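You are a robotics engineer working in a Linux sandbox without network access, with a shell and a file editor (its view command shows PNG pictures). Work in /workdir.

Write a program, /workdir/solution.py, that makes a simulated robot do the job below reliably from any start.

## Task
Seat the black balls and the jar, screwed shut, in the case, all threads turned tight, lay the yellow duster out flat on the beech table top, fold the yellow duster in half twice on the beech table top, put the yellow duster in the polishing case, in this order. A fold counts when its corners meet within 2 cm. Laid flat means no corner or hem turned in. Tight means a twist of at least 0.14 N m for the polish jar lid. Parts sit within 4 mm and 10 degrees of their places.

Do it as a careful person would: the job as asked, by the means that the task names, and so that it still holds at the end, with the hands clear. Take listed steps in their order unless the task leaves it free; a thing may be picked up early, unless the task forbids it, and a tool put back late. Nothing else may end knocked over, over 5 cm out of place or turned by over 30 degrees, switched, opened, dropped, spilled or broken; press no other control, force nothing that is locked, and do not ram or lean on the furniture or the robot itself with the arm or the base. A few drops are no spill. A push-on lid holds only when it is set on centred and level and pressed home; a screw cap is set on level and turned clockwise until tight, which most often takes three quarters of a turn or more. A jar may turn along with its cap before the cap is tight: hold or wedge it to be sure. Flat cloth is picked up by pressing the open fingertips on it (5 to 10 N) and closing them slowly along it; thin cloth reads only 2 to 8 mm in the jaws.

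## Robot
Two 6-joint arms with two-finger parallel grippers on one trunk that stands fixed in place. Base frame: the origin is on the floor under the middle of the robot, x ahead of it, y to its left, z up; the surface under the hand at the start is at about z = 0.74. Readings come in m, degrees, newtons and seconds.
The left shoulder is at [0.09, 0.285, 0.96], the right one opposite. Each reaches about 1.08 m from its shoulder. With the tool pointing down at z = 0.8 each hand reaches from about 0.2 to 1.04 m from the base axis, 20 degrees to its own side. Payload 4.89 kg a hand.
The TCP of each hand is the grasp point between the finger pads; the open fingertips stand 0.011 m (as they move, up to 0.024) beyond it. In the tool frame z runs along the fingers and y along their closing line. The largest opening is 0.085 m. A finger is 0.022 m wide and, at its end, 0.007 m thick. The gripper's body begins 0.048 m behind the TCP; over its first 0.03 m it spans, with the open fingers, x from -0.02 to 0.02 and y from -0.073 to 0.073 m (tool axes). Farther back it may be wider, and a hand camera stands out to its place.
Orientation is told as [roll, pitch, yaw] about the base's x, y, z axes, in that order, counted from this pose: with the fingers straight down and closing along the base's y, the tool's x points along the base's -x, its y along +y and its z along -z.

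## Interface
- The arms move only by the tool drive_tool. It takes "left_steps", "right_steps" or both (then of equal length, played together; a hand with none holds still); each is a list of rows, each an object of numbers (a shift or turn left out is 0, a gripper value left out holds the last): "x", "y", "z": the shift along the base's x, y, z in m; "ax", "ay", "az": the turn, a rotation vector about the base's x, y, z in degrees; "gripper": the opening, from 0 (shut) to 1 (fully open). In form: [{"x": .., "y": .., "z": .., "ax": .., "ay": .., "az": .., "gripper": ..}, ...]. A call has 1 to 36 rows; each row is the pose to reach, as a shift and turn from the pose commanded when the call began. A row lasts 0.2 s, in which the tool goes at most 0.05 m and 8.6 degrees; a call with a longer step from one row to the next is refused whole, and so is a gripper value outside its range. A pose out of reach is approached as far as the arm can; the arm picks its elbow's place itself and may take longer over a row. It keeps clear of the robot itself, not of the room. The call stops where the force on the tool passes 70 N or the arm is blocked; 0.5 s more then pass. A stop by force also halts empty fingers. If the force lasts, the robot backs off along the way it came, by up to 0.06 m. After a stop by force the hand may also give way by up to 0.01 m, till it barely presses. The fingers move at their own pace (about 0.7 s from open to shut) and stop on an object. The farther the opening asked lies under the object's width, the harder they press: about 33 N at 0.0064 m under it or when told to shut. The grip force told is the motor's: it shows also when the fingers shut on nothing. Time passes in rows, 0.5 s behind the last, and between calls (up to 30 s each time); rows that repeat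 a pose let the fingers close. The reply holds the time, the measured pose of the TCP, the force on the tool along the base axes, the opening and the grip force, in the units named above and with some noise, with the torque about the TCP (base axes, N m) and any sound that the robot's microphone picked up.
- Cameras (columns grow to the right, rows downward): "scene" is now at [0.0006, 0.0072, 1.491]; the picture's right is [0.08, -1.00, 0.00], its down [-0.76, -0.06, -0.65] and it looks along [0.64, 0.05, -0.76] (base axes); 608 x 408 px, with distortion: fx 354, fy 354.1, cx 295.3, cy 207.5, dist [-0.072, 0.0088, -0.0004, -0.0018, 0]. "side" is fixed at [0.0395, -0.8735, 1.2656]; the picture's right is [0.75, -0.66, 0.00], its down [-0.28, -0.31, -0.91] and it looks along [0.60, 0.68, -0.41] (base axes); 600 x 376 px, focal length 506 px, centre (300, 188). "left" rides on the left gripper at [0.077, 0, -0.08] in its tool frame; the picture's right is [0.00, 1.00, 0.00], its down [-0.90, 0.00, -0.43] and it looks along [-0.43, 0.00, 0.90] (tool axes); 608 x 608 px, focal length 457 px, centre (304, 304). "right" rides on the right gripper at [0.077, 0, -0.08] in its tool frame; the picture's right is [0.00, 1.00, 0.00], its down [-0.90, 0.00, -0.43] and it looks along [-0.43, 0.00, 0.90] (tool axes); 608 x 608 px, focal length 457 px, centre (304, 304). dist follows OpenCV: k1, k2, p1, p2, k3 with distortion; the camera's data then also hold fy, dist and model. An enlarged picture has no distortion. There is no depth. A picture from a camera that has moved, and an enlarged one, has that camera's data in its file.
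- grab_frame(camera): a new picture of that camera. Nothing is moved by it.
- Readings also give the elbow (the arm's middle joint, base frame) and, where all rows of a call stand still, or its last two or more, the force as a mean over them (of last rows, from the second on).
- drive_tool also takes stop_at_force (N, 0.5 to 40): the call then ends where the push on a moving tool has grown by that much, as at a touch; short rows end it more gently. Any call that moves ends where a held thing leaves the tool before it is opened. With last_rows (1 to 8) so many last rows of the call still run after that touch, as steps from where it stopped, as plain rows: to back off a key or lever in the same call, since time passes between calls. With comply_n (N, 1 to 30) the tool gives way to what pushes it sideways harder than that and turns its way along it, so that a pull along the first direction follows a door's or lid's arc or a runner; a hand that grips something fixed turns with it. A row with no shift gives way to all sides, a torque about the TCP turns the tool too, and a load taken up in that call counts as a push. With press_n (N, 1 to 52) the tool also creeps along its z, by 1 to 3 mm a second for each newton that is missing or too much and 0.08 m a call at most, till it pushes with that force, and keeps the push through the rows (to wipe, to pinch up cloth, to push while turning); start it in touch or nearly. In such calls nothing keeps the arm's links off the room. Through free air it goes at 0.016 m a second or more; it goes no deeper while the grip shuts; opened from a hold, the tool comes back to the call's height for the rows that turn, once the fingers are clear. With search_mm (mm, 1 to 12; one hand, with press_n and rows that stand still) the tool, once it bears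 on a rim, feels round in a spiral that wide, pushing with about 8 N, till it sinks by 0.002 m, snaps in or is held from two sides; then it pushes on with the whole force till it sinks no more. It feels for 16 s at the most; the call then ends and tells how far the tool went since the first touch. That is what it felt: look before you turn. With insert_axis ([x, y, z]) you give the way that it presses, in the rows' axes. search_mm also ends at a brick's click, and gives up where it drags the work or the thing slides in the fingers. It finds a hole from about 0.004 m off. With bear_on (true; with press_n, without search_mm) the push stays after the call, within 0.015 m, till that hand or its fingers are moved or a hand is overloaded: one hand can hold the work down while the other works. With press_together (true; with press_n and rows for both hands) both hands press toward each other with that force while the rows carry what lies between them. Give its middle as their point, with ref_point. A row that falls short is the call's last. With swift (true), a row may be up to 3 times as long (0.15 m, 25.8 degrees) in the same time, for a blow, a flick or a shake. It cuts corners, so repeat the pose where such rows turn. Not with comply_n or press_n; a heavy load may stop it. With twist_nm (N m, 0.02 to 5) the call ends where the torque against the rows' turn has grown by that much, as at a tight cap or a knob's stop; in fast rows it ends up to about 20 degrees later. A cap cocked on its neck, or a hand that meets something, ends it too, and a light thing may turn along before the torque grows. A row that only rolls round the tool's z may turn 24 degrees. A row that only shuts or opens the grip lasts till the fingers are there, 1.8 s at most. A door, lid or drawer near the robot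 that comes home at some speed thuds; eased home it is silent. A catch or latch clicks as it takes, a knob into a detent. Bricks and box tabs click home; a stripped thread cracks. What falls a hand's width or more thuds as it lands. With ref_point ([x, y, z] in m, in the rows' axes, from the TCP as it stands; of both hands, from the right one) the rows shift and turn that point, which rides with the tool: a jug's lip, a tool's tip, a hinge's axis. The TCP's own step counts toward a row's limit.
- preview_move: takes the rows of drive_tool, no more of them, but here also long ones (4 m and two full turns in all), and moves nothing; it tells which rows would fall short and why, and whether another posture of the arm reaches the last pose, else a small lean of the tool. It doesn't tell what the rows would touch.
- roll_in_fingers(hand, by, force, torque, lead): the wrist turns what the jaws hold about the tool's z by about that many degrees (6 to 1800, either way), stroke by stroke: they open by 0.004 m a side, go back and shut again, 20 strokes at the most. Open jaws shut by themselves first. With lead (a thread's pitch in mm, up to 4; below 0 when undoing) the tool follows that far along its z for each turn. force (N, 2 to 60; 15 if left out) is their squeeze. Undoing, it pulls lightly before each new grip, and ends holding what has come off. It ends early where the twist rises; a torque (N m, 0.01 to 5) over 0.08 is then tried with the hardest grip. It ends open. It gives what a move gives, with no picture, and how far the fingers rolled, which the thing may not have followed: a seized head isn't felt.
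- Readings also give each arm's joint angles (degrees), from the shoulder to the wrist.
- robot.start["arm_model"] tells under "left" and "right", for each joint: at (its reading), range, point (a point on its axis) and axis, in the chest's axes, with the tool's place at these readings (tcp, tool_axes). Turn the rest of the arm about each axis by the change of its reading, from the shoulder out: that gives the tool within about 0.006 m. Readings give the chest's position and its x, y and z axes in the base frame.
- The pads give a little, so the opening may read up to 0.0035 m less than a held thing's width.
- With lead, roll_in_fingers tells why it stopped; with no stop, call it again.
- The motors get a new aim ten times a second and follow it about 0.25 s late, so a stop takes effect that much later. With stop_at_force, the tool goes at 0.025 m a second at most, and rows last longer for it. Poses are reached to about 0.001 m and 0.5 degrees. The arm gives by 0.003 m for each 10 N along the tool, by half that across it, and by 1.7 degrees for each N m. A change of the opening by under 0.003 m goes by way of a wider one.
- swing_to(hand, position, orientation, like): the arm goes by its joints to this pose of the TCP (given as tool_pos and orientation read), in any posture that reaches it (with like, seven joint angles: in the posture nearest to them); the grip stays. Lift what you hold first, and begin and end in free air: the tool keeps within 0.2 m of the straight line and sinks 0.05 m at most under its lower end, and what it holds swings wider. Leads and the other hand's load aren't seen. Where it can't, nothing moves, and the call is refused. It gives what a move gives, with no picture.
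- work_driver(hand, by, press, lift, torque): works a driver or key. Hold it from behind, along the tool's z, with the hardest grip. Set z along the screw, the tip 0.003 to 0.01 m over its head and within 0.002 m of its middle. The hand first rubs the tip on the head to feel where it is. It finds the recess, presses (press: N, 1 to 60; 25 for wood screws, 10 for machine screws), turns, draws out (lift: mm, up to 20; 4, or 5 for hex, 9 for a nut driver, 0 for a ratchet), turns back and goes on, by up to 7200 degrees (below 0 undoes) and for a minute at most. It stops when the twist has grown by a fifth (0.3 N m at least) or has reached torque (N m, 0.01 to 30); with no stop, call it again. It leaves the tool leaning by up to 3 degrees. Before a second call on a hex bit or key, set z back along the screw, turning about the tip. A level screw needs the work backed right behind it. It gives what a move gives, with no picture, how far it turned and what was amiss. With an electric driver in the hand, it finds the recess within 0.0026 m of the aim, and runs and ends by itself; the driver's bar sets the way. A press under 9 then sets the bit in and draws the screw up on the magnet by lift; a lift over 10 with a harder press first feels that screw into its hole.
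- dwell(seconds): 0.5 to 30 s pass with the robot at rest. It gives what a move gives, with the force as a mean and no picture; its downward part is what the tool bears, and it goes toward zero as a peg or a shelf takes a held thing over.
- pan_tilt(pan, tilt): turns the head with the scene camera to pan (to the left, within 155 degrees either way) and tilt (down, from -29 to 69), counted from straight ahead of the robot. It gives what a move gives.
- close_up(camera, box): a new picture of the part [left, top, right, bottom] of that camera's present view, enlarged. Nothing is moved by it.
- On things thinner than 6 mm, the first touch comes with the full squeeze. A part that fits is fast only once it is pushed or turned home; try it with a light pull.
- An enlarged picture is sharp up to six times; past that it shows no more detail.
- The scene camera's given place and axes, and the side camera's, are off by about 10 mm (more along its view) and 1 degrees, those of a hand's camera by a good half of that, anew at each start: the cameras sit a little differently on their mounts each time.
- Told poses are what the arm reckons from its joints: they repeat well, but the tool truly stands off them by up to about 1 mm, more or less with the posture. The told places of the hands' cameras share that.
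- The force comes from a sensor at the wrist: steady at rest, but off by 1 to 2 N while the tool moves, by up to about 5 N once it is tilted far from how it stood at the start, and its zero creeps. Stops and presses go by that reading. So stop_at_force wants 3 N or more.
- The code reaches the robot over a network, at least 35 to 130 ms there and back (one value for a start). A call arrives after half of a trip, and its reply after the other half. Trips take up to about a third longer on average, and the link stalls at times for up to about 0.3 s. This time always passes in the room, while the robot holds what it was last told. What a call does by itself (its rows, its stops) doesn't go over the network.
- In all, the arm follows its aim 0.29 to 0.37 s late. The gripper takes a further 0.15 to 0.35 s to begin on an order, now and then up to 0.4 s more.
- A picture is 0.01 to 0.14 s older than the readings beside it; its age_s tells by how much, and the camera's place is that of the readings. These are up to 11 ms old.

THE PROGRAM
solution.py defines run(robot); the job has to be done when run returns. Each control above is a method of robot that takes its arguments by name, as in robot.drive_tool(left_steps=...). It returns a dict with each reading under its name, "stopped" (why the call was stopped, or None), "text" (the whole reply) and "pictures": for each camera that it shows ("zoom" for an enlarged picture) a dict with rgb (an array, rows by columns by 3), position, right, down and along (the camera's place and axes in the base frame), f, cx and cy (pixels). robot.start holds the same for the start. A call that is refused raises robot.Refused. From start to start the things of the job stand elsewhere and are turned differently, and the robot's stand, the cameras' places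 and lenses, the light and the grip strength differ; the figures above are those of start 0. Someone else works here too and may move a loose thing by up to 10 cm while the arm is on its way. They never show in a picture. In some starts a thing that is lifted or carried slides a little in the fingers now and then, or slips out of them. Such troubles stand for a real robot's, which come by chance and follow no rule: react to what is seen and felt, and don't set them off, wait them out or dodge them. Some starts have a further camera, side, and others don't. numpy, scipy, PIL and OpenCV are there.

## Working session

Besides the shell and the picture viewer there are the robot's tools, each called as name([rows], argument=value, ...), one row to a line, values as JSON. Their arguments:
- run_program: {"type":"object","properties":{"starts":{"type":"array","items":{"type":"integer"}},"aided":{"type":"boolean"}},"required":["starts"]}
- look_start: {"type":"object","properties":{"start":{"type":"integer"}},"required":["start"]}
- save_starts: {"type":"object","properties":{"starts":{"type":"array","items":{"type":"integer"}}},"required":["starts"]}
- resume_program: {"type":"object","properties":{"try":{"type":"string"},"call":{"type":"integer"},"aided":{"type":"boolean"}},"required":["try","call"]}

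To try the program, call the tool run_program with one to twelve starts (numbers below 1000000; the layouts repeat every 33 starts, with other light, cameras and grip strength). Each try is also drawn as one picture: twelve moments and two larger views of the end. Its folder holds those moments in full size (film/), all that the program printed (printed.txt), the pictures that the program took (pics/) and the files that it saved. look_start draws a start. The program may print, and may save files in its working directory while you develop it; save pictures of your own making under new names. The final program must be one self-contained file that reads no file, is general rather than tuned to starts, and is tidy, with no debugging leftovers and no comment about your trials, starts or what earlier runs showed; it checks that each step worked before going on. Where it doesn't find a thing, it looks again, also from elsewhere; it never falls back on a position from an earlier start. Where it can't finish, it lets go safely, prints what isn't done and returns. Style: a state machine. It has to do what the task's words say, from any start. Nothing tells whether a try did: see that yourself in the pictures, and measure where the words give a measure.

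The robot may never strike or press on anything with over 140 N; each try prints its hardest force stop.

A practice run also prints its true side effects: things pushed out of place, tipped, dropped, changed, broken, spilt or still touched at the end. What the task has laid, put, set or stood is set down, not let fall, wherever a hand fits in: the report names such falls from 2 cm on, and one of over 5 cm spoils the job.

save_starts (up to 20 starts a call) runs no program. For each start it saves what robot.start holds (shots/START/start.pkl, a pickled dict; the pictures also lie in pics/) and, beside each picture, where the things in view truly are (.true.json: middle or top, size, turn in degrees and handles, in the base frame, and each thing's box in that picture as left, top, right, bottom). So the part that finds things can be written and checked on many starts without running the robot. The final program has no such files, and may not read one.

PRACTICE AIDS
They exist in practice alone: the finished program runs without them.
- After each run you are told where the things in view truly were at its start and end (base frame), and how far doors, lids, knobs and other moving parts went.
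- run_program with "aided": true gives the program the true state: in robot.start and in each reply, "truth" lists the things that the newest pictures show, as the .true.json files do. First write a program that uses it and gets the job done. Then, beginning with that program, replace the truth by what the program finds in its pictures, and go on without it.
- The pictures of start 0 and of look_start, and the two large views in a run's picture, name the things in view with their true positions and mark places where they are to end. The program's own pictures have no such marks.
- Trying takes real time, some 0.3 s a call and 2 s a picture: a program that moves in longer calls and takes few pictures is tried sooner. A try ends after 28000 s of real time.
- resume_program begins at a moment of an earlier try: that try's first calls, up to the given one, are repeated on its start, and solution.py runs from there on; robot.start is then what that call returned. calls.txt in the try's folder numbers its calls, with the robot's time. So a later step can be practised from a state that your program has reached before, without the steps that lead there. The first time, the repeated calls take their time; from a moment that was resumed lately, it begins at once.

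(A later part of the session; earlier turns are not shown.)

View /workdir/tmp/m.png

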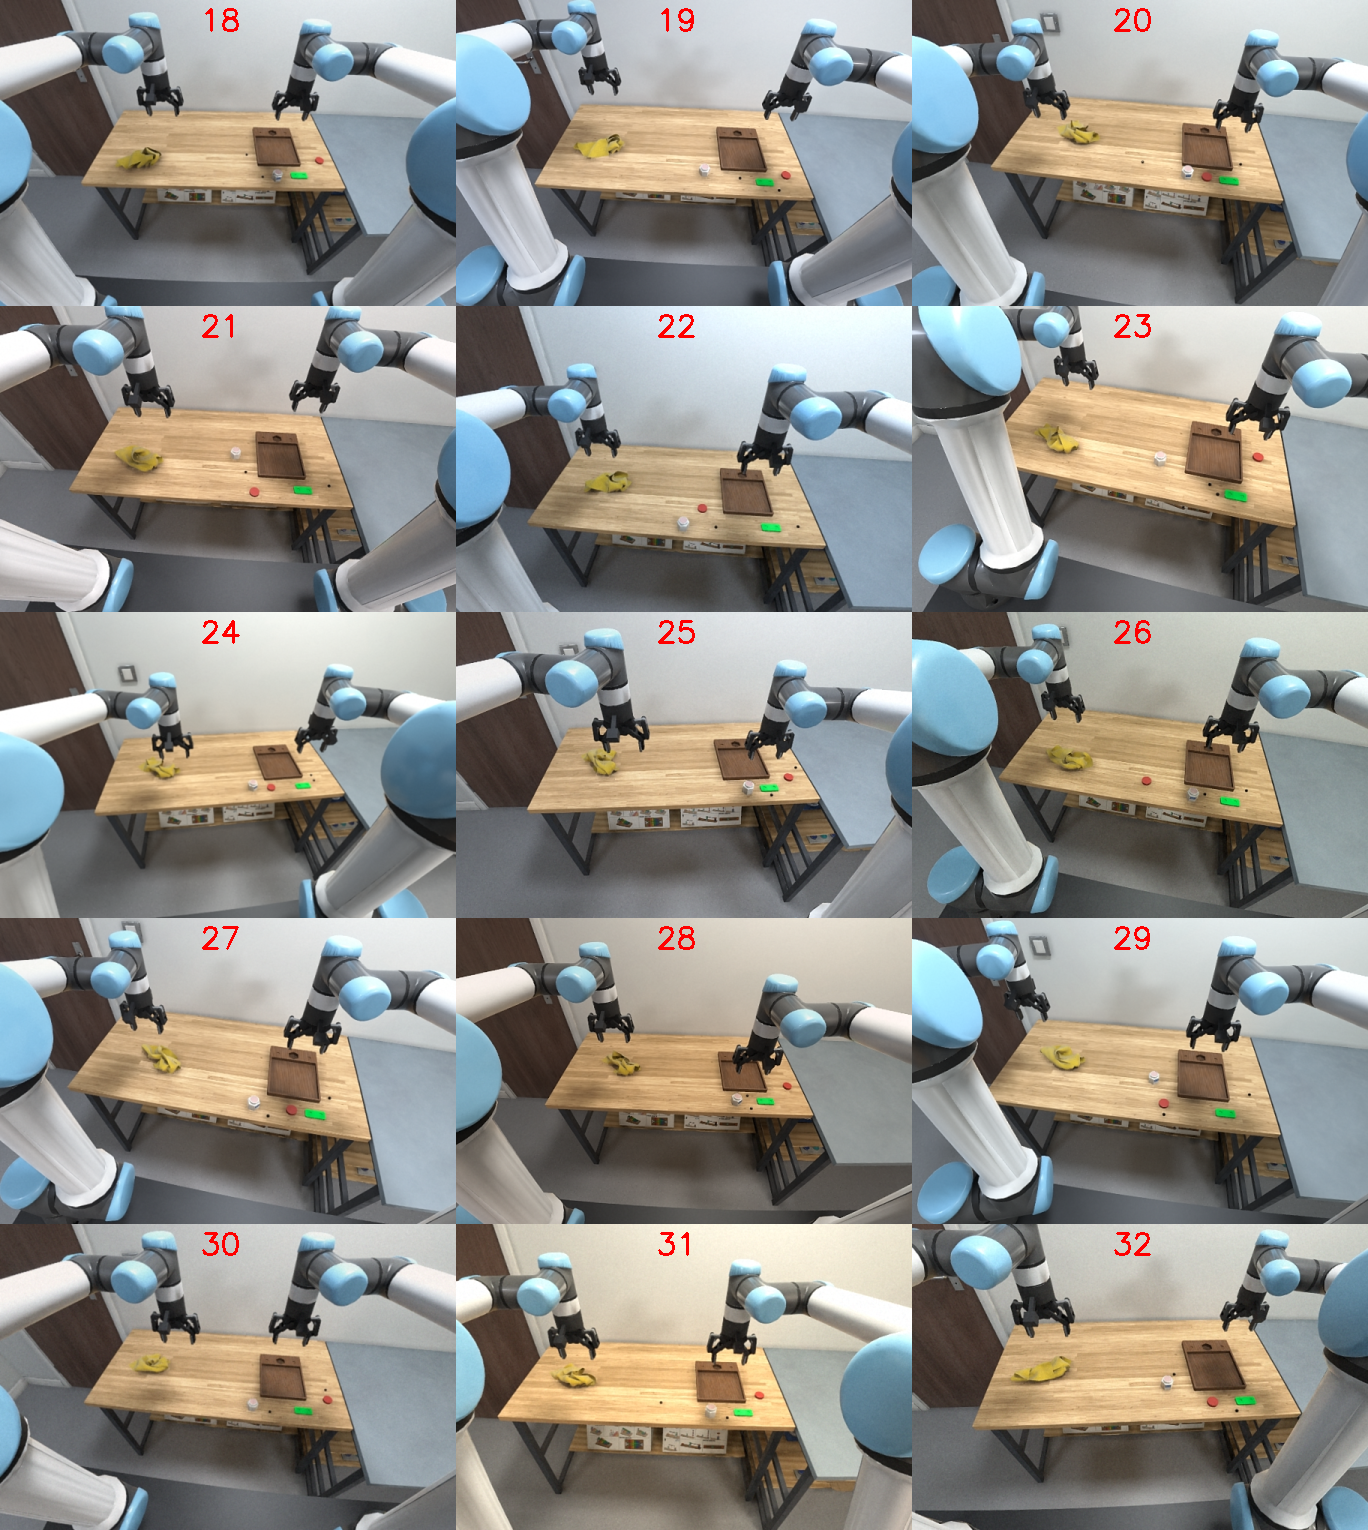

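```bash
cd /workdir && cat > tmp/cl.py <<'E'
import json,pickle,cv2,numpy as np
ims=[]
for s in range(20):
    d=pickle.load(open(f'shots/{s}/start.pkl','rb'))
    p=d['pictures']['left']
    t=[x for x in json.load(open(f'shots/{s}/pics/000_scene.true.json'))['things'] if 'duster' in x['name']][0]
    c=np.array(t['centre'])
    # top-down warp
    N=300;sc=0.0011
    u,v=np.meshgrid(np.arange(N),np.arange(N))
    P=np.stack([c[0]-(v-N/2)*sc,c[1]-(u-N/2)*sc,np.full(u.shape,0.745)],-1)-p['position']
    z=P@p['along'];x=P@p['right']/z*p['f']+p['cx'];y=P@p['down']/z*p['f']+p['cy']
    im=p['rgb'][:,:,::-1].copy()
    for i,k in enumerate(t['own_corners']):
        Q=np.array(k)-p['position'];z=Q@p['along']
        q=(int(Q@p['right']/z*p['f']+p['cx']),int(Q@p['down']/z*p['f']+p['cy']))
        cv2.circle(im,q,4,[(0,0,255),(0,255,0),(255,0,0),(255,0,255)][i],1)
    im=cv2.remap(im,x.astype('f4'),y.astype('f4'),cv2.INTER_LINEAR)
    cv2.putText(im,str(s),(5,20),0,.7,(0,0,255),2)
    ims.append(im)
cv2.imwrite('tmp/m2.png',np.vstack([np.hstack(ims[i:i+5]) for i in range(0,20,5)]))
E
python3 tmp/cl.py
```

```text
(no output)
```

View /workdir/tmp/m2.png

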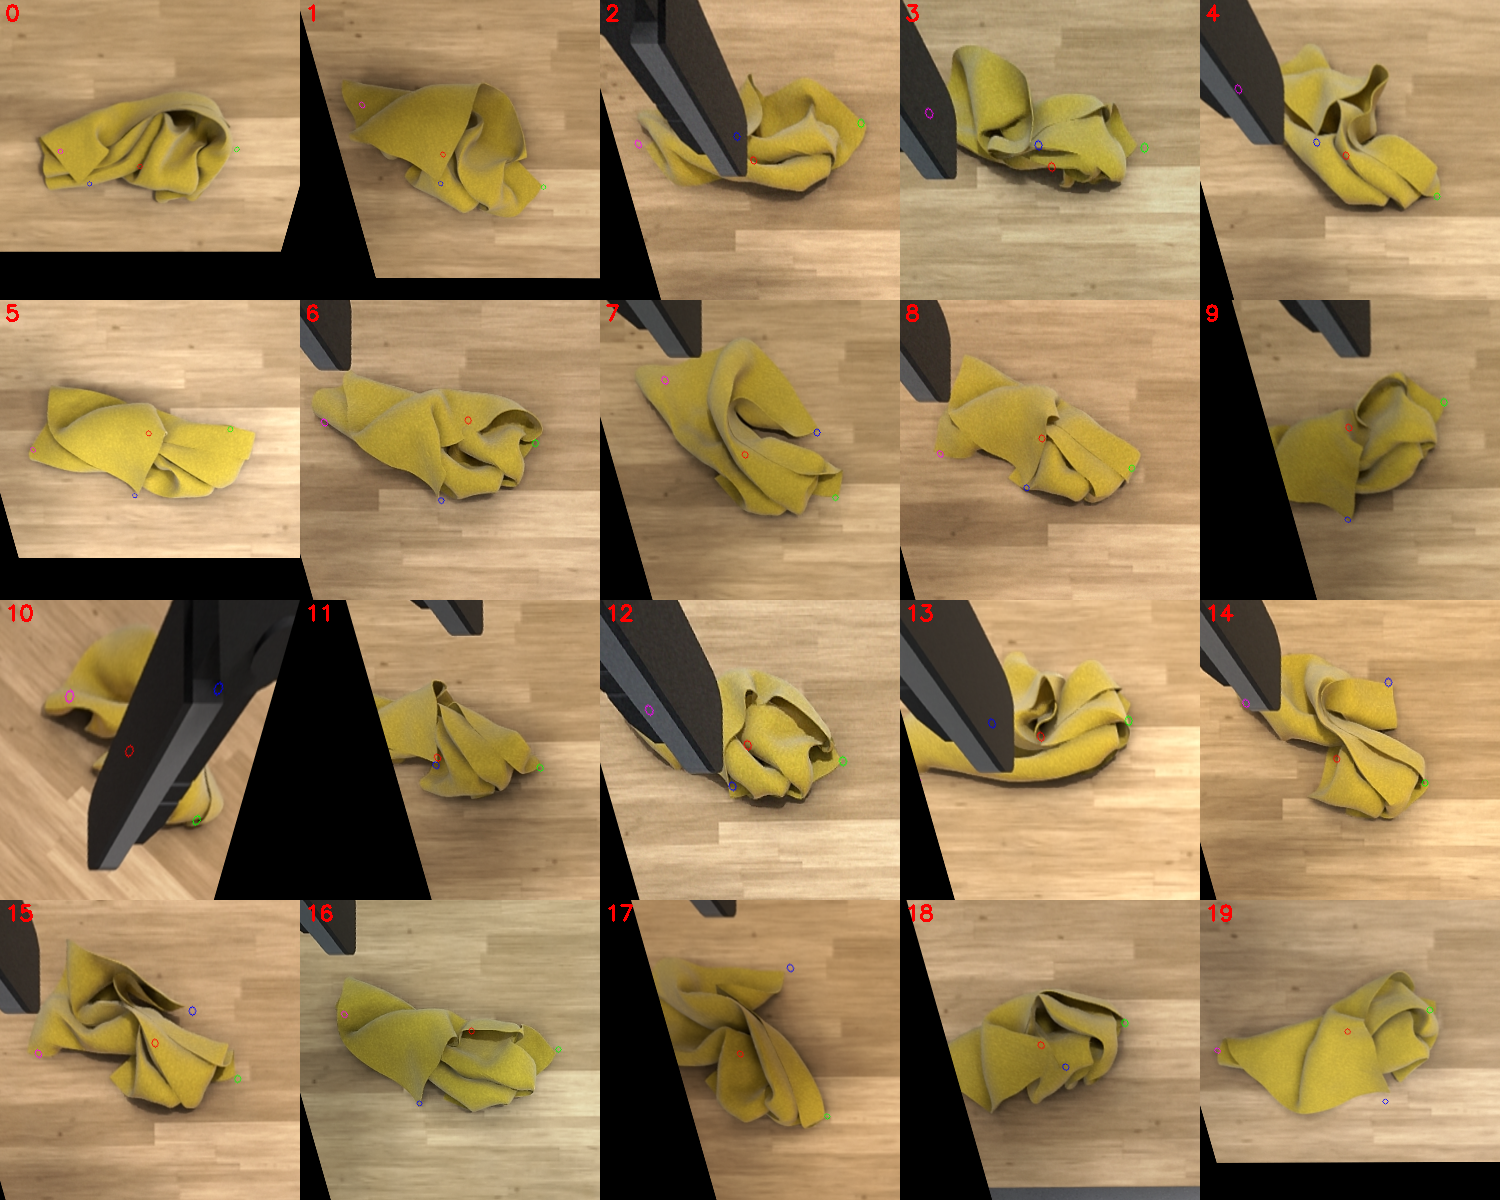

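```bash
cd /workdir && mkdir -p exp && cat > exp/base0.py <<'E'
import numpy as np, cv2, pickle, time
from scipy.spatial.transform import Rotation as Rot
R0=np.diag([-1.,1.,-1.])
def rot(axis,deg): return Rot.from_rotvec(np.array(axis,float)/np.linalg.norm(axis)*np.radians(deg)).as_matrix()
def ori(r=0,p=0,y=0): return Rot.from_euler('xyz',[r,p,y],degrees=True).as_matrix()@R0
class Bot:
    def __init__(s,robot):
        s.r=robot; s.s=dict(robot.start); s.log=[]; s.t0=time.time()
    def up(s,rep):
        s.s.update(rep); return rep
    def pos(s,h): return np.array(s.s[h+'_tool_pos'])
    def R(s,h): return ori(*s.s[h+'_orientation'])
    def info(s,h,tag=''):
        print(tag,h,'t',s.s['time'],'real %.0f'%(time.time()-s.t0),s.s[h+'_tool_pos'],s.s[h+'_orientation'],'F',s.s[h+'_ft_force'],'T',s.s[h+'_ft_torque'],'w',s.s[h+'_width'],'g',s.s[h+'_grip_force'],s.s['stopped'])
    def move(s,goals,step=0.045,turn=8,**kw):
        n=1;d={}
        for h,(p,R,g) in goals.items():
            dp=np.zeros(3) if p is None else np.array(p)-s.pos(h)
            rv=np.zeros(3) if R is None else Rot.from_matrix(R@s.R(h).T).as_rotvec(degrees=True)
            d[h]=(dp,rv,g); n=max(n,int(np.ceil(np.linalg.norm(dp)/step)),int(np.ceil(np.linalg.norm(rv)/turn)))
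        done=0
        while done<n:
            m=min(36,n-done);a={}
            for h,(dp,rv,g) in d.items():
                rows=[]
                for i in range(1,m+1):
                    r=dict(zip(['x','y','z','ax','ay','az'],map(float,np.r_[dp,rv]*i/n)))
                    if g is not None: r['gripper']=float(g)
                    rows.append(r)
                a[h+'_steps']=rows
            rep=s.up(s.r.drive_tool(**a,**kw)); done+=m
            if rep['stopped']: break
        return rep
    def go(s,h,p=None,R=None,g=None,**kw): return s.move({h:(p,R,g)},**kw)
    def grip(s,h,gs,**kw): return s.up(s.r.drive_tool(**{h+'_steps':[{'gripper':float(g)} for g in gs]},**kw))
    def pic(s,cam,tag=''):
        rep=s.up(s.r.grab_frame(camera=cam)); s.log.append((tag,cam,rep)); return rep
    def truth(s,name):
        return [t for t in s.s['truth'] if t['name']==name and 'centre' in t]
    def save(s): pickle.dump(s.log,open('log.pkl','wb'))
E
cat > exp/e1.py <<'E'
def run(robot):
    b=Bot(robot)
    try:
        print(robot.start['truth'])
        d=b.truth('yellow duster')[0]
        c=np.array(d['centre'])
        rep=b.go('right',[0.80,-0.235,0.86]); print(rep['text'],list(rep),list(rep['pictures'])); b.info('right')
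        b.pic('right'); b.info('right')
        b.go('right',[0.76,-0.235,0.90],ori(0,20,0)); b.pic('right'); b.info('right')
        b.go('right',[0.58,-0.04,0.86],ori(0,0,0)); b.pic('right'); b.info('right')
        b.go('right',[0.58,-0.04,0.90],ori(0,0,70)); b.pic('right'); b.info('right')
        b.go('right',[0.58,-0.04,0.90],ori(0,0,-70)); b.pic('right'); b.info('right')
        b.go('right',[0.57,-0.09,0.82],ori(0,-30,80)); b.pic('right'); b.info('right')
        b.go('right',[0.7,0.05,0.85],ori(0,0,0),0)
        b.go('right',[0.7,0.05,0.78])
        rep=b.go('right',[0.7,0.05,0.74],stop_at_force=4,step=0.003); print(rep['text'])
        b.go('right',[0.7,0.05,0.78],g=1); b.grip('right',[1])
        rep=b.go('right',[0.7,0.05,0.74],stop_at_force=4,step=0.003); b.info('right','open touch')
        b.go('right',[0.62,0.0,0.95])
        b.go('right',[0.62,0.0,0.98],ori(0,-65,90)); b.info('right')
        b.go('left',[c[0],c[1],0.85],ori(0,0,90),0.6); b.pic('left')
        b.go('left',[c[0],c[1],0.77]); b.info('left')
        b.grip('left',[0]); b.info('left')
        b.go('left',[c[0],c[1],1.2]); b.info('left')
        for y in (90,45,0,-45,-90):
            b.go('left',None,ori(0,0,y)); b.pic('right'); b.info('left'); print(b.truth('yellow duster'))
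        b.pic('scene'); b.pic('side')
    finally: b.save()
E
cat exp/base0.py exp/e1.py > solution.py
```

```text
(no output)
```

run_program(starts=[0], aided=true)

```text
start 0: the program ran to its end; ended at 51 s after 37 calls; force stops 0; side effects: polish cloth is still touched; picture: runs/003_start0/film.png
truly, at the start (base frame, m): polish jar middle [0.613, -0.04, 0.763], turned 111.0 degrees; black ball middle [0.502, -0.427, 0.746], turned -173.0 degrees; black ball middle [0.483, -0.158, 0.746], turned -74.0 degrees; polish jar lid middle [0.529, -0.025, 0.746], turned -83.0 degrees; yellow duster middle [0.62, 0.368, 0.761], its own corners [[0.603, 0.38, 0.742], [0.622, 0.272, 0.741], [0.582, 0.434, 0.767], [0.62, 0.468, 0.741]], 19% lying open; beech table top top [0.743, 0.08, 0.74], turned 90.0 degrees; polishing case top [0.679, -0.235, 0.745], turned -90.0 degrees; ball rest middle [0.517, -0.318, 0.744], turned 0.0 degrees; polishing case middle [0.713, -0.235, 0.75], turned -90.0 degrees; light switch rocker middle [1.034, 0.55, 1.143], turned to 7.0 degrees (shut -7.0, open 7.0)
truly, at the end (base frame, m): polish jar middle [0.613, -0.04, 0.763], turned 111.0 degrees; black ball middle [0.502, -0.427, 0.746], turned -173.0 degrees; black ball middle [0.483, -0.158, 0.746], turned -74.0 degrees; polish jar lid middle [0.529, -0.025, 0.746], turned -83.0 degrees; yellow duster middle [0.623, 0.373, 1.161], its own corners [[0.62, 0.364, 1.154], [0.595, 0.467, 1.08], [0.652, 0.28, 1.17], [0.635, 0.314, 1.12]], 14% lying open; beech table top top [0.743, 0.08, 0.74], turned 90.0 degrees; polishing case top [0.679, -0.235, 0.745], turned -90.0 degrees; polishing case middle [0.713, -0.235, 0.75], turned -90.0 degrees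; ball rest middle [0.517, -0.318, 0.744], turned 0.0 degrees
truly, parts that move: light switch rocker turns from -7 (shut) to 7 (open) degrees: 7 at the start, 7 to 7 on the way, 7 at the end
[0.62, 0.368, 0.7704] [0.2, -0.1, 90.0] F [0.0, 0.3, 0.8] T [-0.06, 0.0, 0.01] w 0.0512 g 0.0 None
 left t 39.5 real 31 [0.6197, 0.3682, 0.7728] [0.2, 0.0, 90.0] F [-1.9, 0.3, 7.4] T [-0.04, 0.05, 0.0] w 0.0108 g 32.9 None
 left t 42.1 real 46 [0.62, 0.3678, 1.1974] [0.1, -0.1, 90.0] F [0.4, 0.4, -0.5] T [-0.06, 0.05, 0.01] w 0.006 g 19.3 None
 left t 43.0 real 49 [0.6204, 0.3678, 1.1973] [0.1, -0.1, 90.0] F [-0.4, 0.0, -0.4] T [-0.01, -0.06, 0.01] w 0.006 g 19.2 None
[{'name': 'yellow duster', 'centre': [0.618, 0.363, 1.161], 'corners': [[0.568, 0.436, 1.166], [0.584, 0.283, 1.095], [0.65, 0.267, 1.085], [0.621, 0.46, 1.134]], 'top_z': 1.208, 'own_corners': [[0.62, 0.372, 1.156], [0.65, 0.267, 1.085], [0.589, 0.456, 1.158], [0.606, 0.423, 1.119]], 'lies_open': 0.15}]
 left t 44.9 real 57 [0.6204, 0.3675, 1.1969] [-0.1, 0.2, 45.1] F [0.0, 0.1, 0.0] T [-0.02, 0.0, 0.04] w 0.006 g 19.2 None
[{'name': 'yellow duster', 'centre': [0.615, 0.365, 1.161], 'corners': [[0.537, 0.333, 1.092], [0.571, 0.274, 1.085], [0.686, 0.431, 1.134], [0.632, 0.453, 1.167]], 'top_z': 1.207, 'own_corners': [[0.623, 0.37, 1.155], [0.571, 0.274, 1.085], [0.661, 0.452, 1.159], [0.65, 0.416, 1.118]], 'lies_open': 0.15}]
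 left t 46.8 real 64 [0.6203, 0.3674, 1.1969] [-0.2, 0.2, -0.3] F [0.1, -0.2, 0.3] T [0.02, 0.01, 0.05] w 0.006 g 18.5 None
[{'name': 'yellow duster', 'centre': [0.615, 0.37, 1.161], 'corners': [[0.54, 0.403, 1.091], [0.52, 0.338, 1.084], [0.713, 0.368, 1.136], [0.689, 0.42, 1.169]], 'top_z': 1.207, 'own_corners': [[0.624, 0.367, 1.154], [0.52, 0.338, 1.084], [0.709, 0.398, 1.163], [0.675, 0.381, 1.119]], 'lies_open': 0.14}]
 left t 48.6 real 73 [0.6206, 0.3674, 1.1973] [-0.2, -0.2, -44.9] F [-0.2, -0.1, -0.3] T [0.01, -0.03, 0.05] w 0.006 g 18.1 None
[{'name': 'yellow duster', 'centre': [0.618, 0.373, 1.161], 'corners': [[0.53, 0.415, 1.082], [0.688, 0.304, 1.14], [0.705, 0.358, 1.172], [0.589, 0.449, 1.09]], 'top_z': 1.207, 'own_corners': [[0.623, 0.365, 1.154], [0.53, 0.415, 1.082], [0.705, 0.33, 1.166], [0.669, 0.339, 1.12]], 'lies_open': 0.14}]
 left t 50.6 real 85 [0.6204, 0.3676, 1.1976] [0.2, -0.1, -89.9] F [0.2, 0.0, 0.1] T [-0.01, 0.04, 0.05] w 0.006 g 18.1 None
[{'name': 'yellow duster', 'centre': [0.623, 0.373, 1.161], 'corners': [[0.59, 0.464, 1.079], [0.623, 0.274, 1.142], [0.673, 0.3, 1.174], [0.655, 0.446, 1.088]], 'top_z': 1.207, 'own_corners': [[0.62, 0.364, 1.154], [0.59, 0.464, 1.079], [0.653, 0.28, 1.169], [0.635, 0.314, 1.12]], 'lies_open': 0.14}]
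```

```bash
cd /workdir; ls -R runs/003_start0 | head -80; cut -c1-400 runs/003_start0/printed.txt | head -70; cut -c1-200 runs/003_start0/calls.txt | head -20
```

```text
runs/003_start0:
calls.txt
film
film.png
log.pkl
pics
printed.txt
solution.py

runs/003_start0/film:
00_0s.png
01_6s.png
02_12s.png
03_20s.png
04_25s.png
05_33s.png
06_33s.png
07_39s.png
08_45s.png
09_51s.png
10_51s.png
11_51s.png

runs/003_start0/pics:
000_left.json
000_left.png
000_right.json
000_right.png
000_scene.json
000_scene.png
000_side.json
000_side.png
002_right.json
002_right.png
004_right.json
004_right.png
007_right.json
007_right.png
009_right.json
009_right.png
012_right.json
012_right.png
014_right.json
014_right.png
027_left.json
027_left.png
033_right.json
033_right.png
036_right.json
036_right.png
038_right.json
038_right.png
040_right.json
040_right.png
043_right.json
043_right.png
044_scene.json
044_scene.png
045_side.json
045_side.png
[{'name': 'polish jar', 'centre': [0.613, -0.04, 0.763], 'size': [0.042, 0.047, 0.045], 'yaw': 111.0, 'tilt': 0, 'foot_top_z': [0.74, 0.785]}, {'name': 'black ball', 'centre': [0.502, -0.427, 0.746], 'size': [0.013, 0.013, 0.013], 'yaw': -173.0, 'tilt': 0, 'foot_top_z': [0.74, 0.753]}, {'name': 'black ball', 'centre': [0.483, -0.158, 0.746], 'size': [0.013, 0.013, 0.013], 'yaw': -74.0, 'tilt': 0, 
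time: 2.3
left_tool_pos: [0.6341, 0.4113, 1.0007]
left_orientation: [0.0, -0.1, 0.0]
left_ft_force: [-0.4, 0.3, 0.4]
left_ft_torque: [-0.05, -0.06, 0.01]
left_width: 0.0852
left_grip_force: 0.0
left_joint angles: [-12.6, 12.1, 0.0, 97.7, 109.9, 90.0, -12.6]
left_elbow: [0.149, 0.4331, 1.3751]
right_tool_pos: [0.7998, -0.235, 0.8594]
right_orientation: [0.0, 0.2, 0.0]
right_ft_force: [-0.6, -0.2, 0.7]
right_ft_torque: [0.01, -0.11, -0.01]
right_width: 0.0852
right_grip_force: 0.1
right_joint angles: [3.9, 44.0, 0.0, 70.7, 114.5, 90.0, 3.9]
right_elbow: [0.3542, -0.3932, 1.266]
right joints allow a turn about the tool's z of: [170.0, -180.0]
chest position: [-0.0001, 0.0002, 0.9601]
chest axes: [[1.0, 0.0001, 0.0001], [-0.0001, 1.0, -0.0001], [-0.0001, 0.0001, 1.0]]
head pan, tilt: [4.7, 49.7] ['stopped', 'text', 'time', 'left_tool_pos', 'left_orientation', 'left_ft_force', 'left_ft_torque', 'left_width', 'left_grip_force', 'left_joint angles', 'left_elbow', 'right_tool_pos', 'right_orientation', 'right_ft_force', 'right_ft_torque', 'right_width', 'right_grip_force', 'right_joint angles', 'right_elbow', "right joints allow a turn about the tool's z of", 'ches
 right t 2.3 real 1 [0.7998, -0.235, 0.8594] [0.0, 0.2, 0.0] F [-0.6, -0.2, 0.7] T [0.01, -0.11, -0.01] w 0.0852 g 0.1 None
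 right t 2.3 real 2 [0.7998, -0.235, 0.8594] [0.0, 0.2, 0.0] F [-0.6, -0.2, 0.7] T [0.01, -0.11, -0.01] w 0.0852 g 0.1 None
 right t 3.6 real 3 [0.7596, -0.2347, 0.9005] [-0.1, 19.4, 0.0] F [0.6, -1.0, 0.5] T [0.15, 0.06, -0.05] w 0.0852 g 0.1 None
 right t 5.5 real 4 [0.5809, -0.0406, 0.8597] [0.1, 0.4, -0.1] F [-0.3, -0.7, 0.4] T [0.1, -0.03, 0.0] w 0.0852 g 0.0 None
 right t 8.0 real 6 [0.5797, -0.0398, 0.8998] [0.2, 0.0, 70.0] F [-0.3, 0.0, 0.1] T [0.0, -0.06, 0.0] w 0.0852 g 0.1 None
 right t 12.3 real 9 [0.5797, -0.0399, 0.9001] [0.0, 0.0, -70.2] F [-0.2, -0.3, 0.0] T [0.03, -0.03, 0.0] w 0.0852 g 0.0 None
 right t 16.8 real 11 [0.5701, -0.0901, 0.8196] [-0.4, -29.9, 80.6] F [-1.1, 0.0, 0.9] T [-0.06, -0.14, -0.02] w 0.0852 g 0.0 None
time: 22.9
left_tool_pos: [0.6343, 0.411, 1.0006]
left_orientation: [0.0, 0.0, 0.0]
left_ft_force: [0.2, 0.3, 0.2]
left_ft_torque: [-0.03, 0.0, 0.02]
left_width: 0.0852
left_grip_force: 0.1
left_joint angles: [-12.6, 12.2, 0.0, 97.6, 109.8, 90.0, -12.6]
left_elbow: [0.149, 0.4331, 1.3751]
right_tool_pos: [0.7001, 0.0507, 0.7637]
right_orientation: [-0.1, 0.1, -0.4]
right_ft_force: [0.0, -0.2, 1.2]
right_ft_torque: [0.01, 0.01, -0.01]
right_width: 0.0
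right_grip_force: 26.4
right_joint angles: [26.6, 54.6, 0.0, 66.0, 120.5, 90.0, 27.0]
right_elbow: [0.367, -0.2579, 1.2061]
right joints allow a turn about the tool's z of: [140.0, -200.0]
chest position: [0.0, 0.0001, 0.9601]
chest axes: [[1.0, 0.0, 0.0], [0.0, 1.0, 0.0], [0.0, 0.0, 1.0]]
head pan, tilt: [4.7, 49.7]
stopped in row 8 (right hand): the force on the tool changed by as much as was asked; the commanded pose now lies on the row's line, as far along as the tool got
open touch right t 28.2 real 17 [0.6998, 0.0496, 0.7509] [0.0, -0.2, -0.4] F [-0.5, -0.4, 0.9] T [0.06, -0.05, 0.02] w 0.0852 g 0.5 stopped in row 12 (right hand): the force on the tool changed by as much as was asked; the commanded pose now lies on the row's line, as far along as the tool got
 right t 33.3 real 20 [0.6201, -0.0001, 0.9808] [-1.4, -64.5, 91.2] F [-1.3, -1.1, 0.2] T [0.06, -0.11, -0.08] w 0.0852 g 0.0 None
 left t 37.4 real 24 [0.62, 0.368, 0.7704] [0.2, -0.1, 90.0] F [0.0, 0.3, 0.8] T [-0.06, 0.0, 0.01] w 0.0512 g 0.0 None
 left t 39.5 real 31 [0.6197, 0.3682, 0.7728] [0.2, 0.0, 90.0] F [-1.9, 0.3, 7.4] T [-0.04, 0.05, 0.0] w 0.0108 g 32.9 None
 left t 42.1 real 46 [0.62, 0.3678, 1.1974] [0.1, -0.1, 90.0] F [0.4, 0.4, -0.5] T [-0.06, 0.05, 0.01] w 0.006 g 19.3 None
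 left t 43.0 real 49 [0.6204, 0.3678, 1.1973] [0.1, -0.1, 90.0] F [-0.4, 0.0, -0.4] T [-0.01, -0.06, 0.01] w 0.006 g 19.2 None
[{'name': 'yellow duster', 'centre': [0.618, 0.363, 1.161], 'corners': [[0.568, 0.436, 1.166], [0.584, 0.283, 1.095], [0.65, 0.267, 1.085], [0.621, 0.46, 1.134]], 'top_z': 1.208, 'own_corners': [[0.62, 0.372, 1.156], [0.65, 0.267, 1.085], [0.589, 0.456, 1.158], [0.606, 0.423, 1.119]], 'lies_open': 0.15}]
 left t 44.9 real 57 [0.6204, 0.3675, 1.1969] [-0.1, 0.2, 45.1] F [0.0, 0.1, 0.0] T [-0.02, 0.0, 0.04] w 0.006 g 19.2 None
[{'name': 'yellow duster', 'centre': [0.615, 0.365, 1.161], 'corners': [[0.537, 0.333, 1.092], [0.571, 0.274, 1.085], [0.686, 0.431, 1.134], [0.632, 0.453, 1.167]], 'top_z': 1.207, 'own_corners': [[0.623, 0.37, 1.155], [0.571, 0.274, 1.085], [0.661, 0.452, 1.159], [0.65, 0.416, 1.118]], 'lies_open': 0.15}]
 left t 46.8 real 64 [0.6203, 0.3674, 1.1969] [-0.2, 0.2, -0.3] F [0.1, -0.2, 0.3] T [0.02, 0.01, 0.05] w 0.006 g 18.5 None
[{'name': 'yellow duster', 'centre': [0.615, 0.37, 1.161], 'corners': [[0.54, 0.403, 1.091], [0.52, 0.338, 1.084], [0.713, 0.368, 1.136], [0.689, 0.42, 1.169]], 'top_z': 1.207, 'own_corners': [[0.624, 0.367, 1.154], [0.52, 0.338, 1.084], [0.709, 0.398, 1.163], [0.675, 0.381, 1.119]], 'lies_open': 0.14}]
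 left t 48.6 real 73 [0.6206, 0.3674, 1.1973] [-0.2, -0.2, -44.9] F [-0.2, -0.1, -0.3] T [0.01, -0.03, 0.05] w 0.006 g 18.1 None
[{'name': 'yellow duster', 'centre': [0.618, 0.373, 1.161], 'corners': [[0.53, 0.415, 1.082], [0.688, 0.304, 1.14], [0.705, 0.358, 1.172], [0.589, 0.449, 1.09]], 'top_z': 1.207, 'own_corners': [[0.623, 0.365, 1.154], [0.53, 0.415, 1.082], [0.705, 0.33, 1.166], [0.669, 0.339, 1.12]], 'lies_open': 0.14}]
 left t 50.6 real 85 [0.6204, 0.3676, 1.1976] [0.2, -0.1, -89.9] F [0.2, 0.0, 0.1] T [-0.01, 0.04, 0.05] w 0.006 g 18.1 None
[{'name': 'yellow duster', 'centre': [0.623, 0.373, 1.161], 'corners': [[0.59, 0.464, 1.079], [0.623, 0.274, 1.142], [0.673, 0.3, 1.174], [0.655, 0.446, 1.088]], 'top_z': 1.207, 'own_corners': [[0.62, 0.364, 1.154], [0.59, 0.464, 1.079], [0.653, 0.28, 1.169], [0.635, 0.314, 1.12]], 'lies_open': 0.14}]
1 2.3 s drive_tool
2 2.3 s grab_frame
3 3.6 s drive_tool
4 3.6 s grab_frame
5 5.5 s drive_tool
6 5.6 s grab_frame
7 8.0 s drive_tool
8 8.1 s grab_frame
9 12.3 s drive_tool
10 12.4 s grab_frame
11 16.8 s drive_tool
12 16.9 s grab_frame
13 19.7 s drive_tool
14 20.8 s drive_tool
15 22.9 s drive_tool
16 24.3 s drive_tool
17 25.2 s drive_tool
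18 28.2 s drive_tool
19 29.8 s drive_tool
20 33.3 s drive_tool
```

View /workdir/runs/003_start0/film.png

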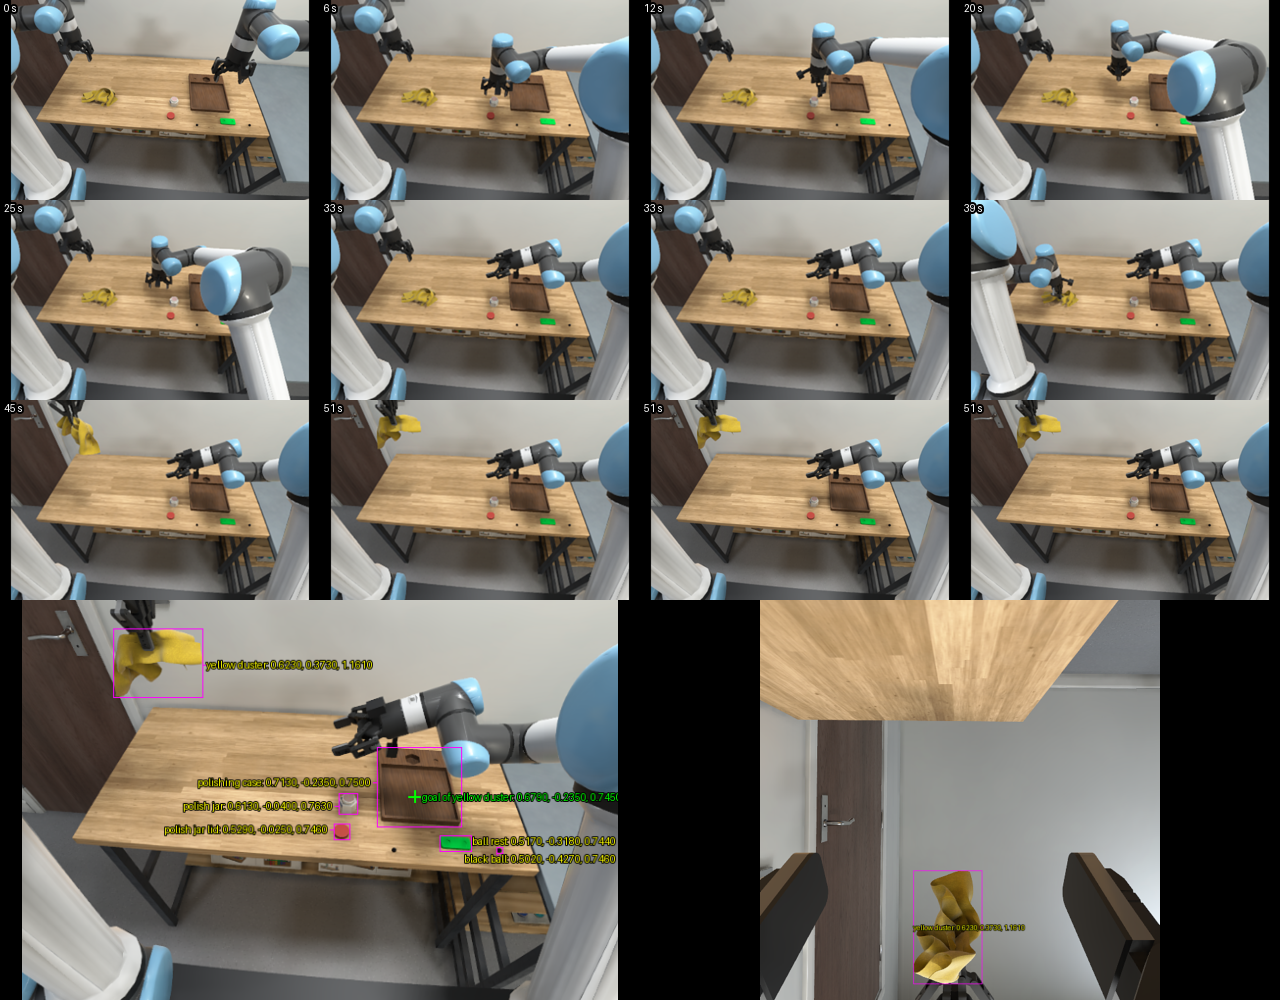

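```bash
cd /workdir && cat > mont.py <<'E'
import sys,cv2,numpy as np,os
def mont(files,out,cols=3,w=500,labels=None):
    ims=[]
    for i,f in enumerate(files):
        im=cv2.imread(f) if isinstance(f,str) else f
        if im.ndim==2: im=cv2.cvtColor(im,cv2.COLOR_GRAY2BGR)
        im=cv2.resize(im,(w,int(im.shape[0]*w/im.shape[1])),interpolation=cv2.INTER_AREA)
        t=labels[i] if labels else (os.path.basename(f)[:-4] if isinstance(f,str) else '')
        cv2.putText(im,str(t),(3,14),0,.45,(0,0,255),1)
        ims.append(im)
    rows=[]
    for i in range(0,len(ims),cols):
        r=ims[i:i+cols];h=max(x.shape[0] for x in r)
        r=[np.pad(x,((0,h-x.shape[0]),(0,0),(0,0))) for x in r]+[np.zeros((h,w,3),np.uint8)]*(cols-len(r))
        rows.append(np.hstack(r))
    cv2.imwrite(out,np.vstack(rows))
if __name__=='__main__':
    mont(sys.argv[3:],'tmp/m.png',int(sys.argv[1]),int(sys.argv[2]))
E
python3 mont.py 3 500 runs/003_start0/pics/0{02,04,07,09,12,14}_right.png; python3 -c "
import pickle,numpy as np
from exp.base0 import *
L=pickle.load(open('runs/003_start0/log.pkl','rb'))
for t,c,r in L[:8]:
    p=r['pictures'][c];R=ori(*r[c+'_orientation'])
    print(c,np.round(R.T@(p['position']-r[c+'_tool_pos']),4),np.round(R.T@p['along'],4),np.round(R.T@p['right'],4),p['f'])
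for s in range(8):
    r=pickle.load(open(f'shots/{s}/start.pkl','rb'))
    for c in ('left','right'):
        p=r['pictures'][c];R=ori(*r[c+'_orientation'])
        print(s,c,np.round(R.T@(p['position']-r[c+'_tool_pos']),4),np.round(R.T@p['along'],4),np.round(R.T@p['right'],4),p['f'],p['cx'],p['cy'],p.get('dist'))
"
```

```text
Traceback (most recent call last):
  File "<string>", line 6, in <module>
    p=r['pictures'][c];R=ori(*r[c+'_orientation'])
                              ~^^^^^^^^^^^^^^^^^^
KeyError: 'right_orientation'
```

View /workdir/tmp/m.png

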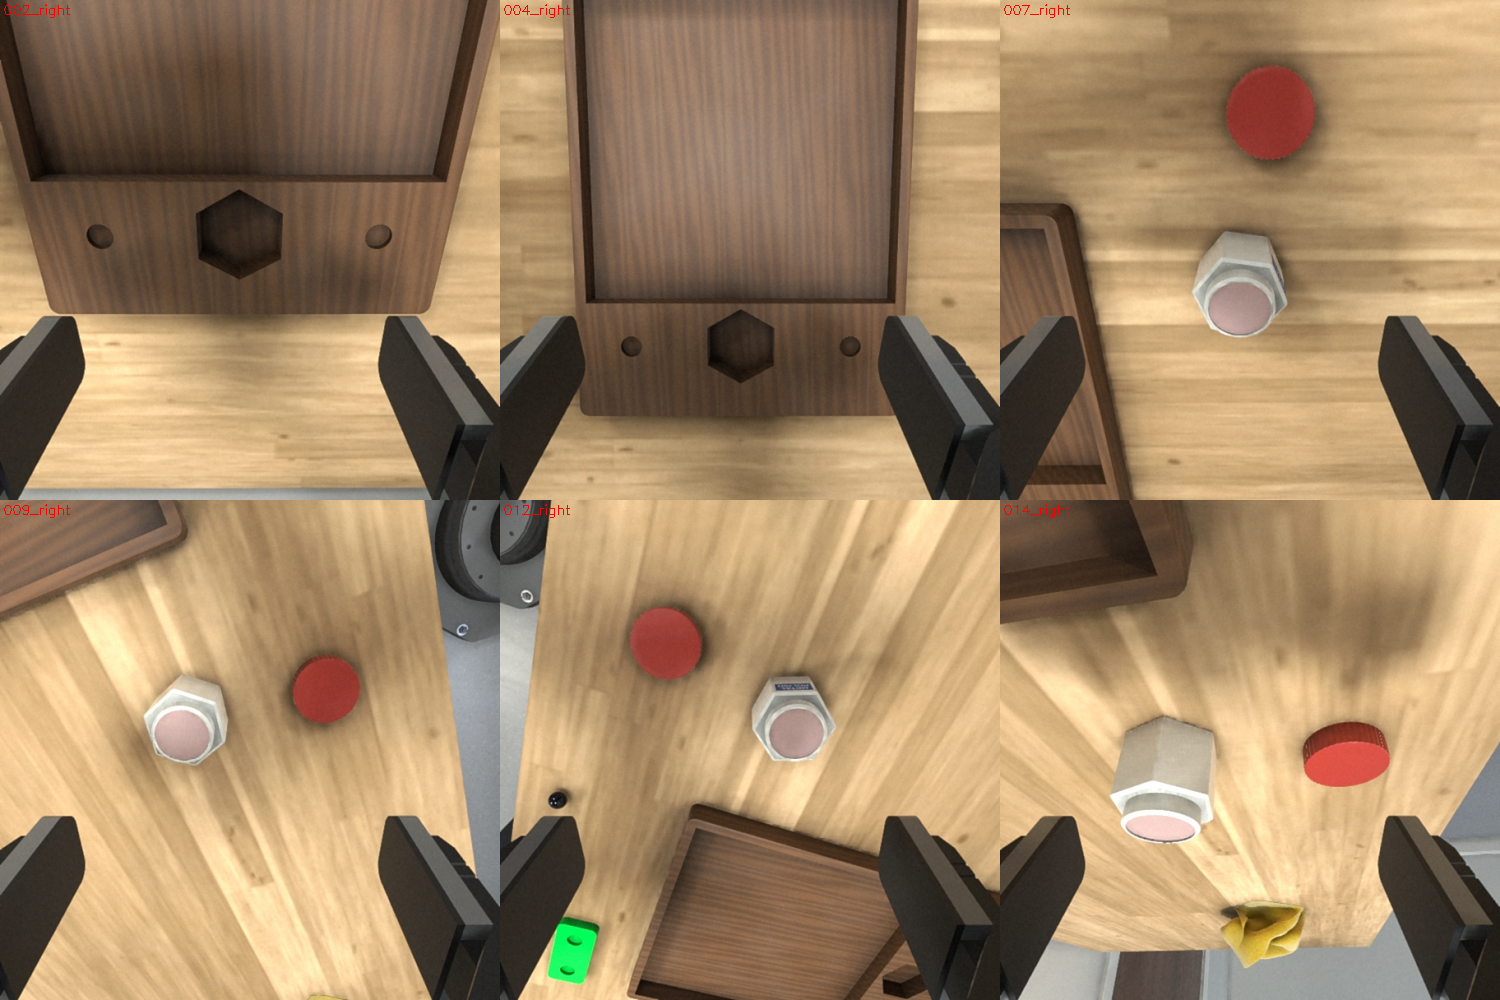

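```bash
cd /workdir && python3 -c "
import pickle,numpy as np
from exp.base0 import *
L=pickle.load(open('runs/003_start0/log.pkl','rb'))
print({k:v for k,v in L[0][2].items() if k not in('pictures','truth')})
P=[([0.7998, -0.235, 0.8594],[0.0, 0.2, 0.0]),([0.7596, -0.2347, 0.9005],[-0.1, 19.4, 0.0]),([0.5809, -0.0406, 0.8597],[0.1, 0.4, -0.1]),([0.5797, -0.0398, 0.8998],[0.2, 0.0, 70.0]),([0.5797, -0.0399, 0.9001],[0.0, 0.0, -70.2]),([0.5701, -0.0901, 0.8196],[-0.4, -29.9, 80.6])]
for (t,c,r),(pp,o) in zip(L,P):
    p=r['pictures'][c];R=ori(*o)
    print(c,np.round(R.T@(p['position']-pp),4),np.round(R.T@p['along'],4),np.round(R.T@p['right'],4),p['f'],p['age_s'])
for s in range(8):
    r=pickle.load(open(f'shots/{s}/start.pkl','rb'))
    for c in ('left','right'):
        p=r['pictures'][c];R=ori(*r[c+'_orientation'])
        print(s,c,np.round(R.T@(p['position']-r[c+'_tool_pos']),4),np.round(R.T@p['along'],4),np.round(R.T@p['right'],4),p['f'],p['cx'],p['cy'],p.get('dist'))
"
```

```text
{'stopped': None, 'text': 'taken', 'taken': ''}
right [ 0.0769 -0.0009 -0.0795] [-0.431   0.0017  0.9024] [ 9.0e-04  1.0e+00 -1.5e-03] 457.1 0.051
right [ 0.0766 -0.0007 -0.0798] [-0.4298  0.0016  0.9029] [ 9.0e-04  1.0e+00 -1.3e-03] 457.1 0.022
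right [ 0.0772 -0.0006 -0.08  ] [-0.4303  0.0023  0.9027] [ 6.0e-04  1.0e+00 -2.3e-03] 457.1 0.049
right [ 0.0778 -0.0003 -0.0799] [-4.324e-01 -1.000e-04  9.017e-01] [3.e-04 1.e+00 3.e-04] 457.1 0.033
right [ 0.0762 -0.0004 -0.0801] [-0.4293  0.0016  0.9032] [ 7.0000e-04  1.0001e+00 -1.5000e-03] 457.1 0.047
right [ 0.0778 -0.     -0.0805] [-4.315e-01 -9.000e-04  9.020e-01] [-3.000e-04  9.999e-01  8.000e-04] 457.1 0.039
0 left [ 0.0774  0.001  -0.081 ] [-0.4313  0.0016  0.9022] [-1.0e-04  1.0e+00 -1.9e-03] 457.1 304.0 304.0 None
0 right [ 0.0769 -0.0011 -0.0795] [-0.4308  0.002   0.9024] [ 0.001   1.     -0.0017] 457.1 304.0 304.0 None
1 left [ 0.0779 -0.0004 -0.0807] [-0.4302 -0.0019  0.9027] [-0.002   1.      0.0011] 457.1 304.0 304.0 None
1 right [ 0.0763  0.0001 -0.0799] [-0.4298 -0.0018  0.903 ] [-2.5e-03  1.0e+00  8.0e-04] 457.1 304.0 304.0 None
2 left [ 0.0777 -0.0007 -0.0807] [-0.4327 -0.0018  0.9016] [-0.0012  1.      0.0013] 457.1 304.0 304.0 None
2 right [ 0.0765  0.0003 -0.0798] [-4.327e-01 -3.000e-04  9.015e-01] [0.e+00 1.e+00 3.e-04] 457.1 304.0 304.0 None
3 left [ 0.0783  0.0002 -0.0809] [-4.316e-01 -1.000e-04  9.020e-01] [0.e+00 1.e+00 1.e-04] 457.1 304.0 304.0 None
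3 right [ 0.0761 -0.0003 -0.0797] [-0.4313  0.001   0.9022] [ 1.0e-04  1.0e+00 -1.1e-03] 457.1 304.0 304.0 None
4 left [ 0.0766 -0.0007 -0.0807] [-4.290e-01  7.000e-04  9.033e-01] [ 0.e+00  1.e+00 -8.e-04] 457.1 304.0 304.0 None
4 right [ 0.0769  0.0005 -0.0801] [-4.293e-01  9.000e-04  9.031e-01] [ 5.e-04  1.e+00 -8.e-04] 457.1 304.0 304.0 None
5 left [ 0.0774 -0.0007 -0.0808] [-4.297e-01  6.000e-04  9.030e-01] [ 3.e-04  1.e+00 -5.e-04] 457.1 304.0 304.0 None
5 right [ 0.0764  0.0003 -0.0798] [-4.299e-01  7.000e-04  9.029e-01] [ 4.e-04  1.e+00 -6.e-04] 457.1 304.0 304.0 None
6 left [ 0.076   0.0002 -0.0806] [-4.286e-01  2.000e-04  9.035e-01] [1.1e-03 1.0e+00 3.0e-04] 457.1 304.0 304.0 None
6 right [ 0.0776 -0.0001 -0.0797] [-4.303e-01  2.000e-04  9.027e-01] [1.6e-03 1.0e+00 5.0e-04] 457.1 304.0 304.0 None
7 left [ 0.0777 -0.0001 -0.0806] [-0.431  -0.001   0.9024] [2.0e-04 1.0e+00 1.2e-03] 457.1 304.0 304.0 None
7 right [ 0.0763 -0.0006 -0.08  ] [-4.314e-01 -2.000e-04  9.021e-01] [5.e-04 1.e+00 5.e-04] 457.1 304.0 304.0 None
```

```bash
cd /workdir && cat > exp/e2.py <<'E'
def pinch(b,h,xy,yaw,w=0.04,f=7):
    b.go(h,[xy[0],xy[1],0.85],ori(0,0,yaw),w/0.085)
    b.go(h,[xy[0],xy[1],0.775])
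    b.go(h,[xy[0],xy[1],0.755],stop_at_force=4,step=0.004); b.info(h,'touch')
    b.pic(h,'touch')
    b.grip(h,list(np.linspace(w/0.085,0,7))+[0],press_n=f); b.info(h,'pinch')
    b.pic(h,'pinch')
def run(robot):
    b=Bot(robot)
    print('began',time.strftime('%X'))
    try:
        d=b.truth('yellow duster')[0]
        c=np.array(d['centre']); k=np.array(d['own_corners'][1])
        u=(c-k)[:2];u/=np.linalg.norm(u)
        yaw=(np.degrees(np.arctan2(u[1],u[0]))-90+90)%180-90
        b.go('right',[0.62,-0.15,1.03],ori(0,-60,90)); b.info('right')
        pinch(b,'left',k[:2]+u*0.012,yaw)
        b.go('left',b.pos('left')+[0,0,0.08]); b.pic('left'); b.info('left')
        b.go('left',[0.68,0.3,1.24],ori(0,0,0)); b.info('left')
        for y in (0,60,120):
            b.go('left',None,ori(0,0,y),turn=20); b.pic('right'); b.info('left'); print(b.truth('yellow duster'))
        b.go('left',[0.72,0.48,1.22],ori(0,0,0))
        b.go('right',[0.55,-0.3,1.03],ori(0,-40,90))
        b.go('left',[0.72,0.48,1.17])
        b.go('left',[0.72,0.12,0.80])
        b.go('left',[0.72,0.05,0.775]); b.grip('left',[0.5])
        b.go('left',[0.72,0.05,0.85],g=1)
        b.go('left',[0.68,0.25,1.1],ori(0,10,0)); b.pic('left'); b.info('left'); print(b.truth('yellow duster'))
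    finally: b.save()
E
cat exp/base0.py exp/e2.py > solution.py
```

```text
(no output)
```

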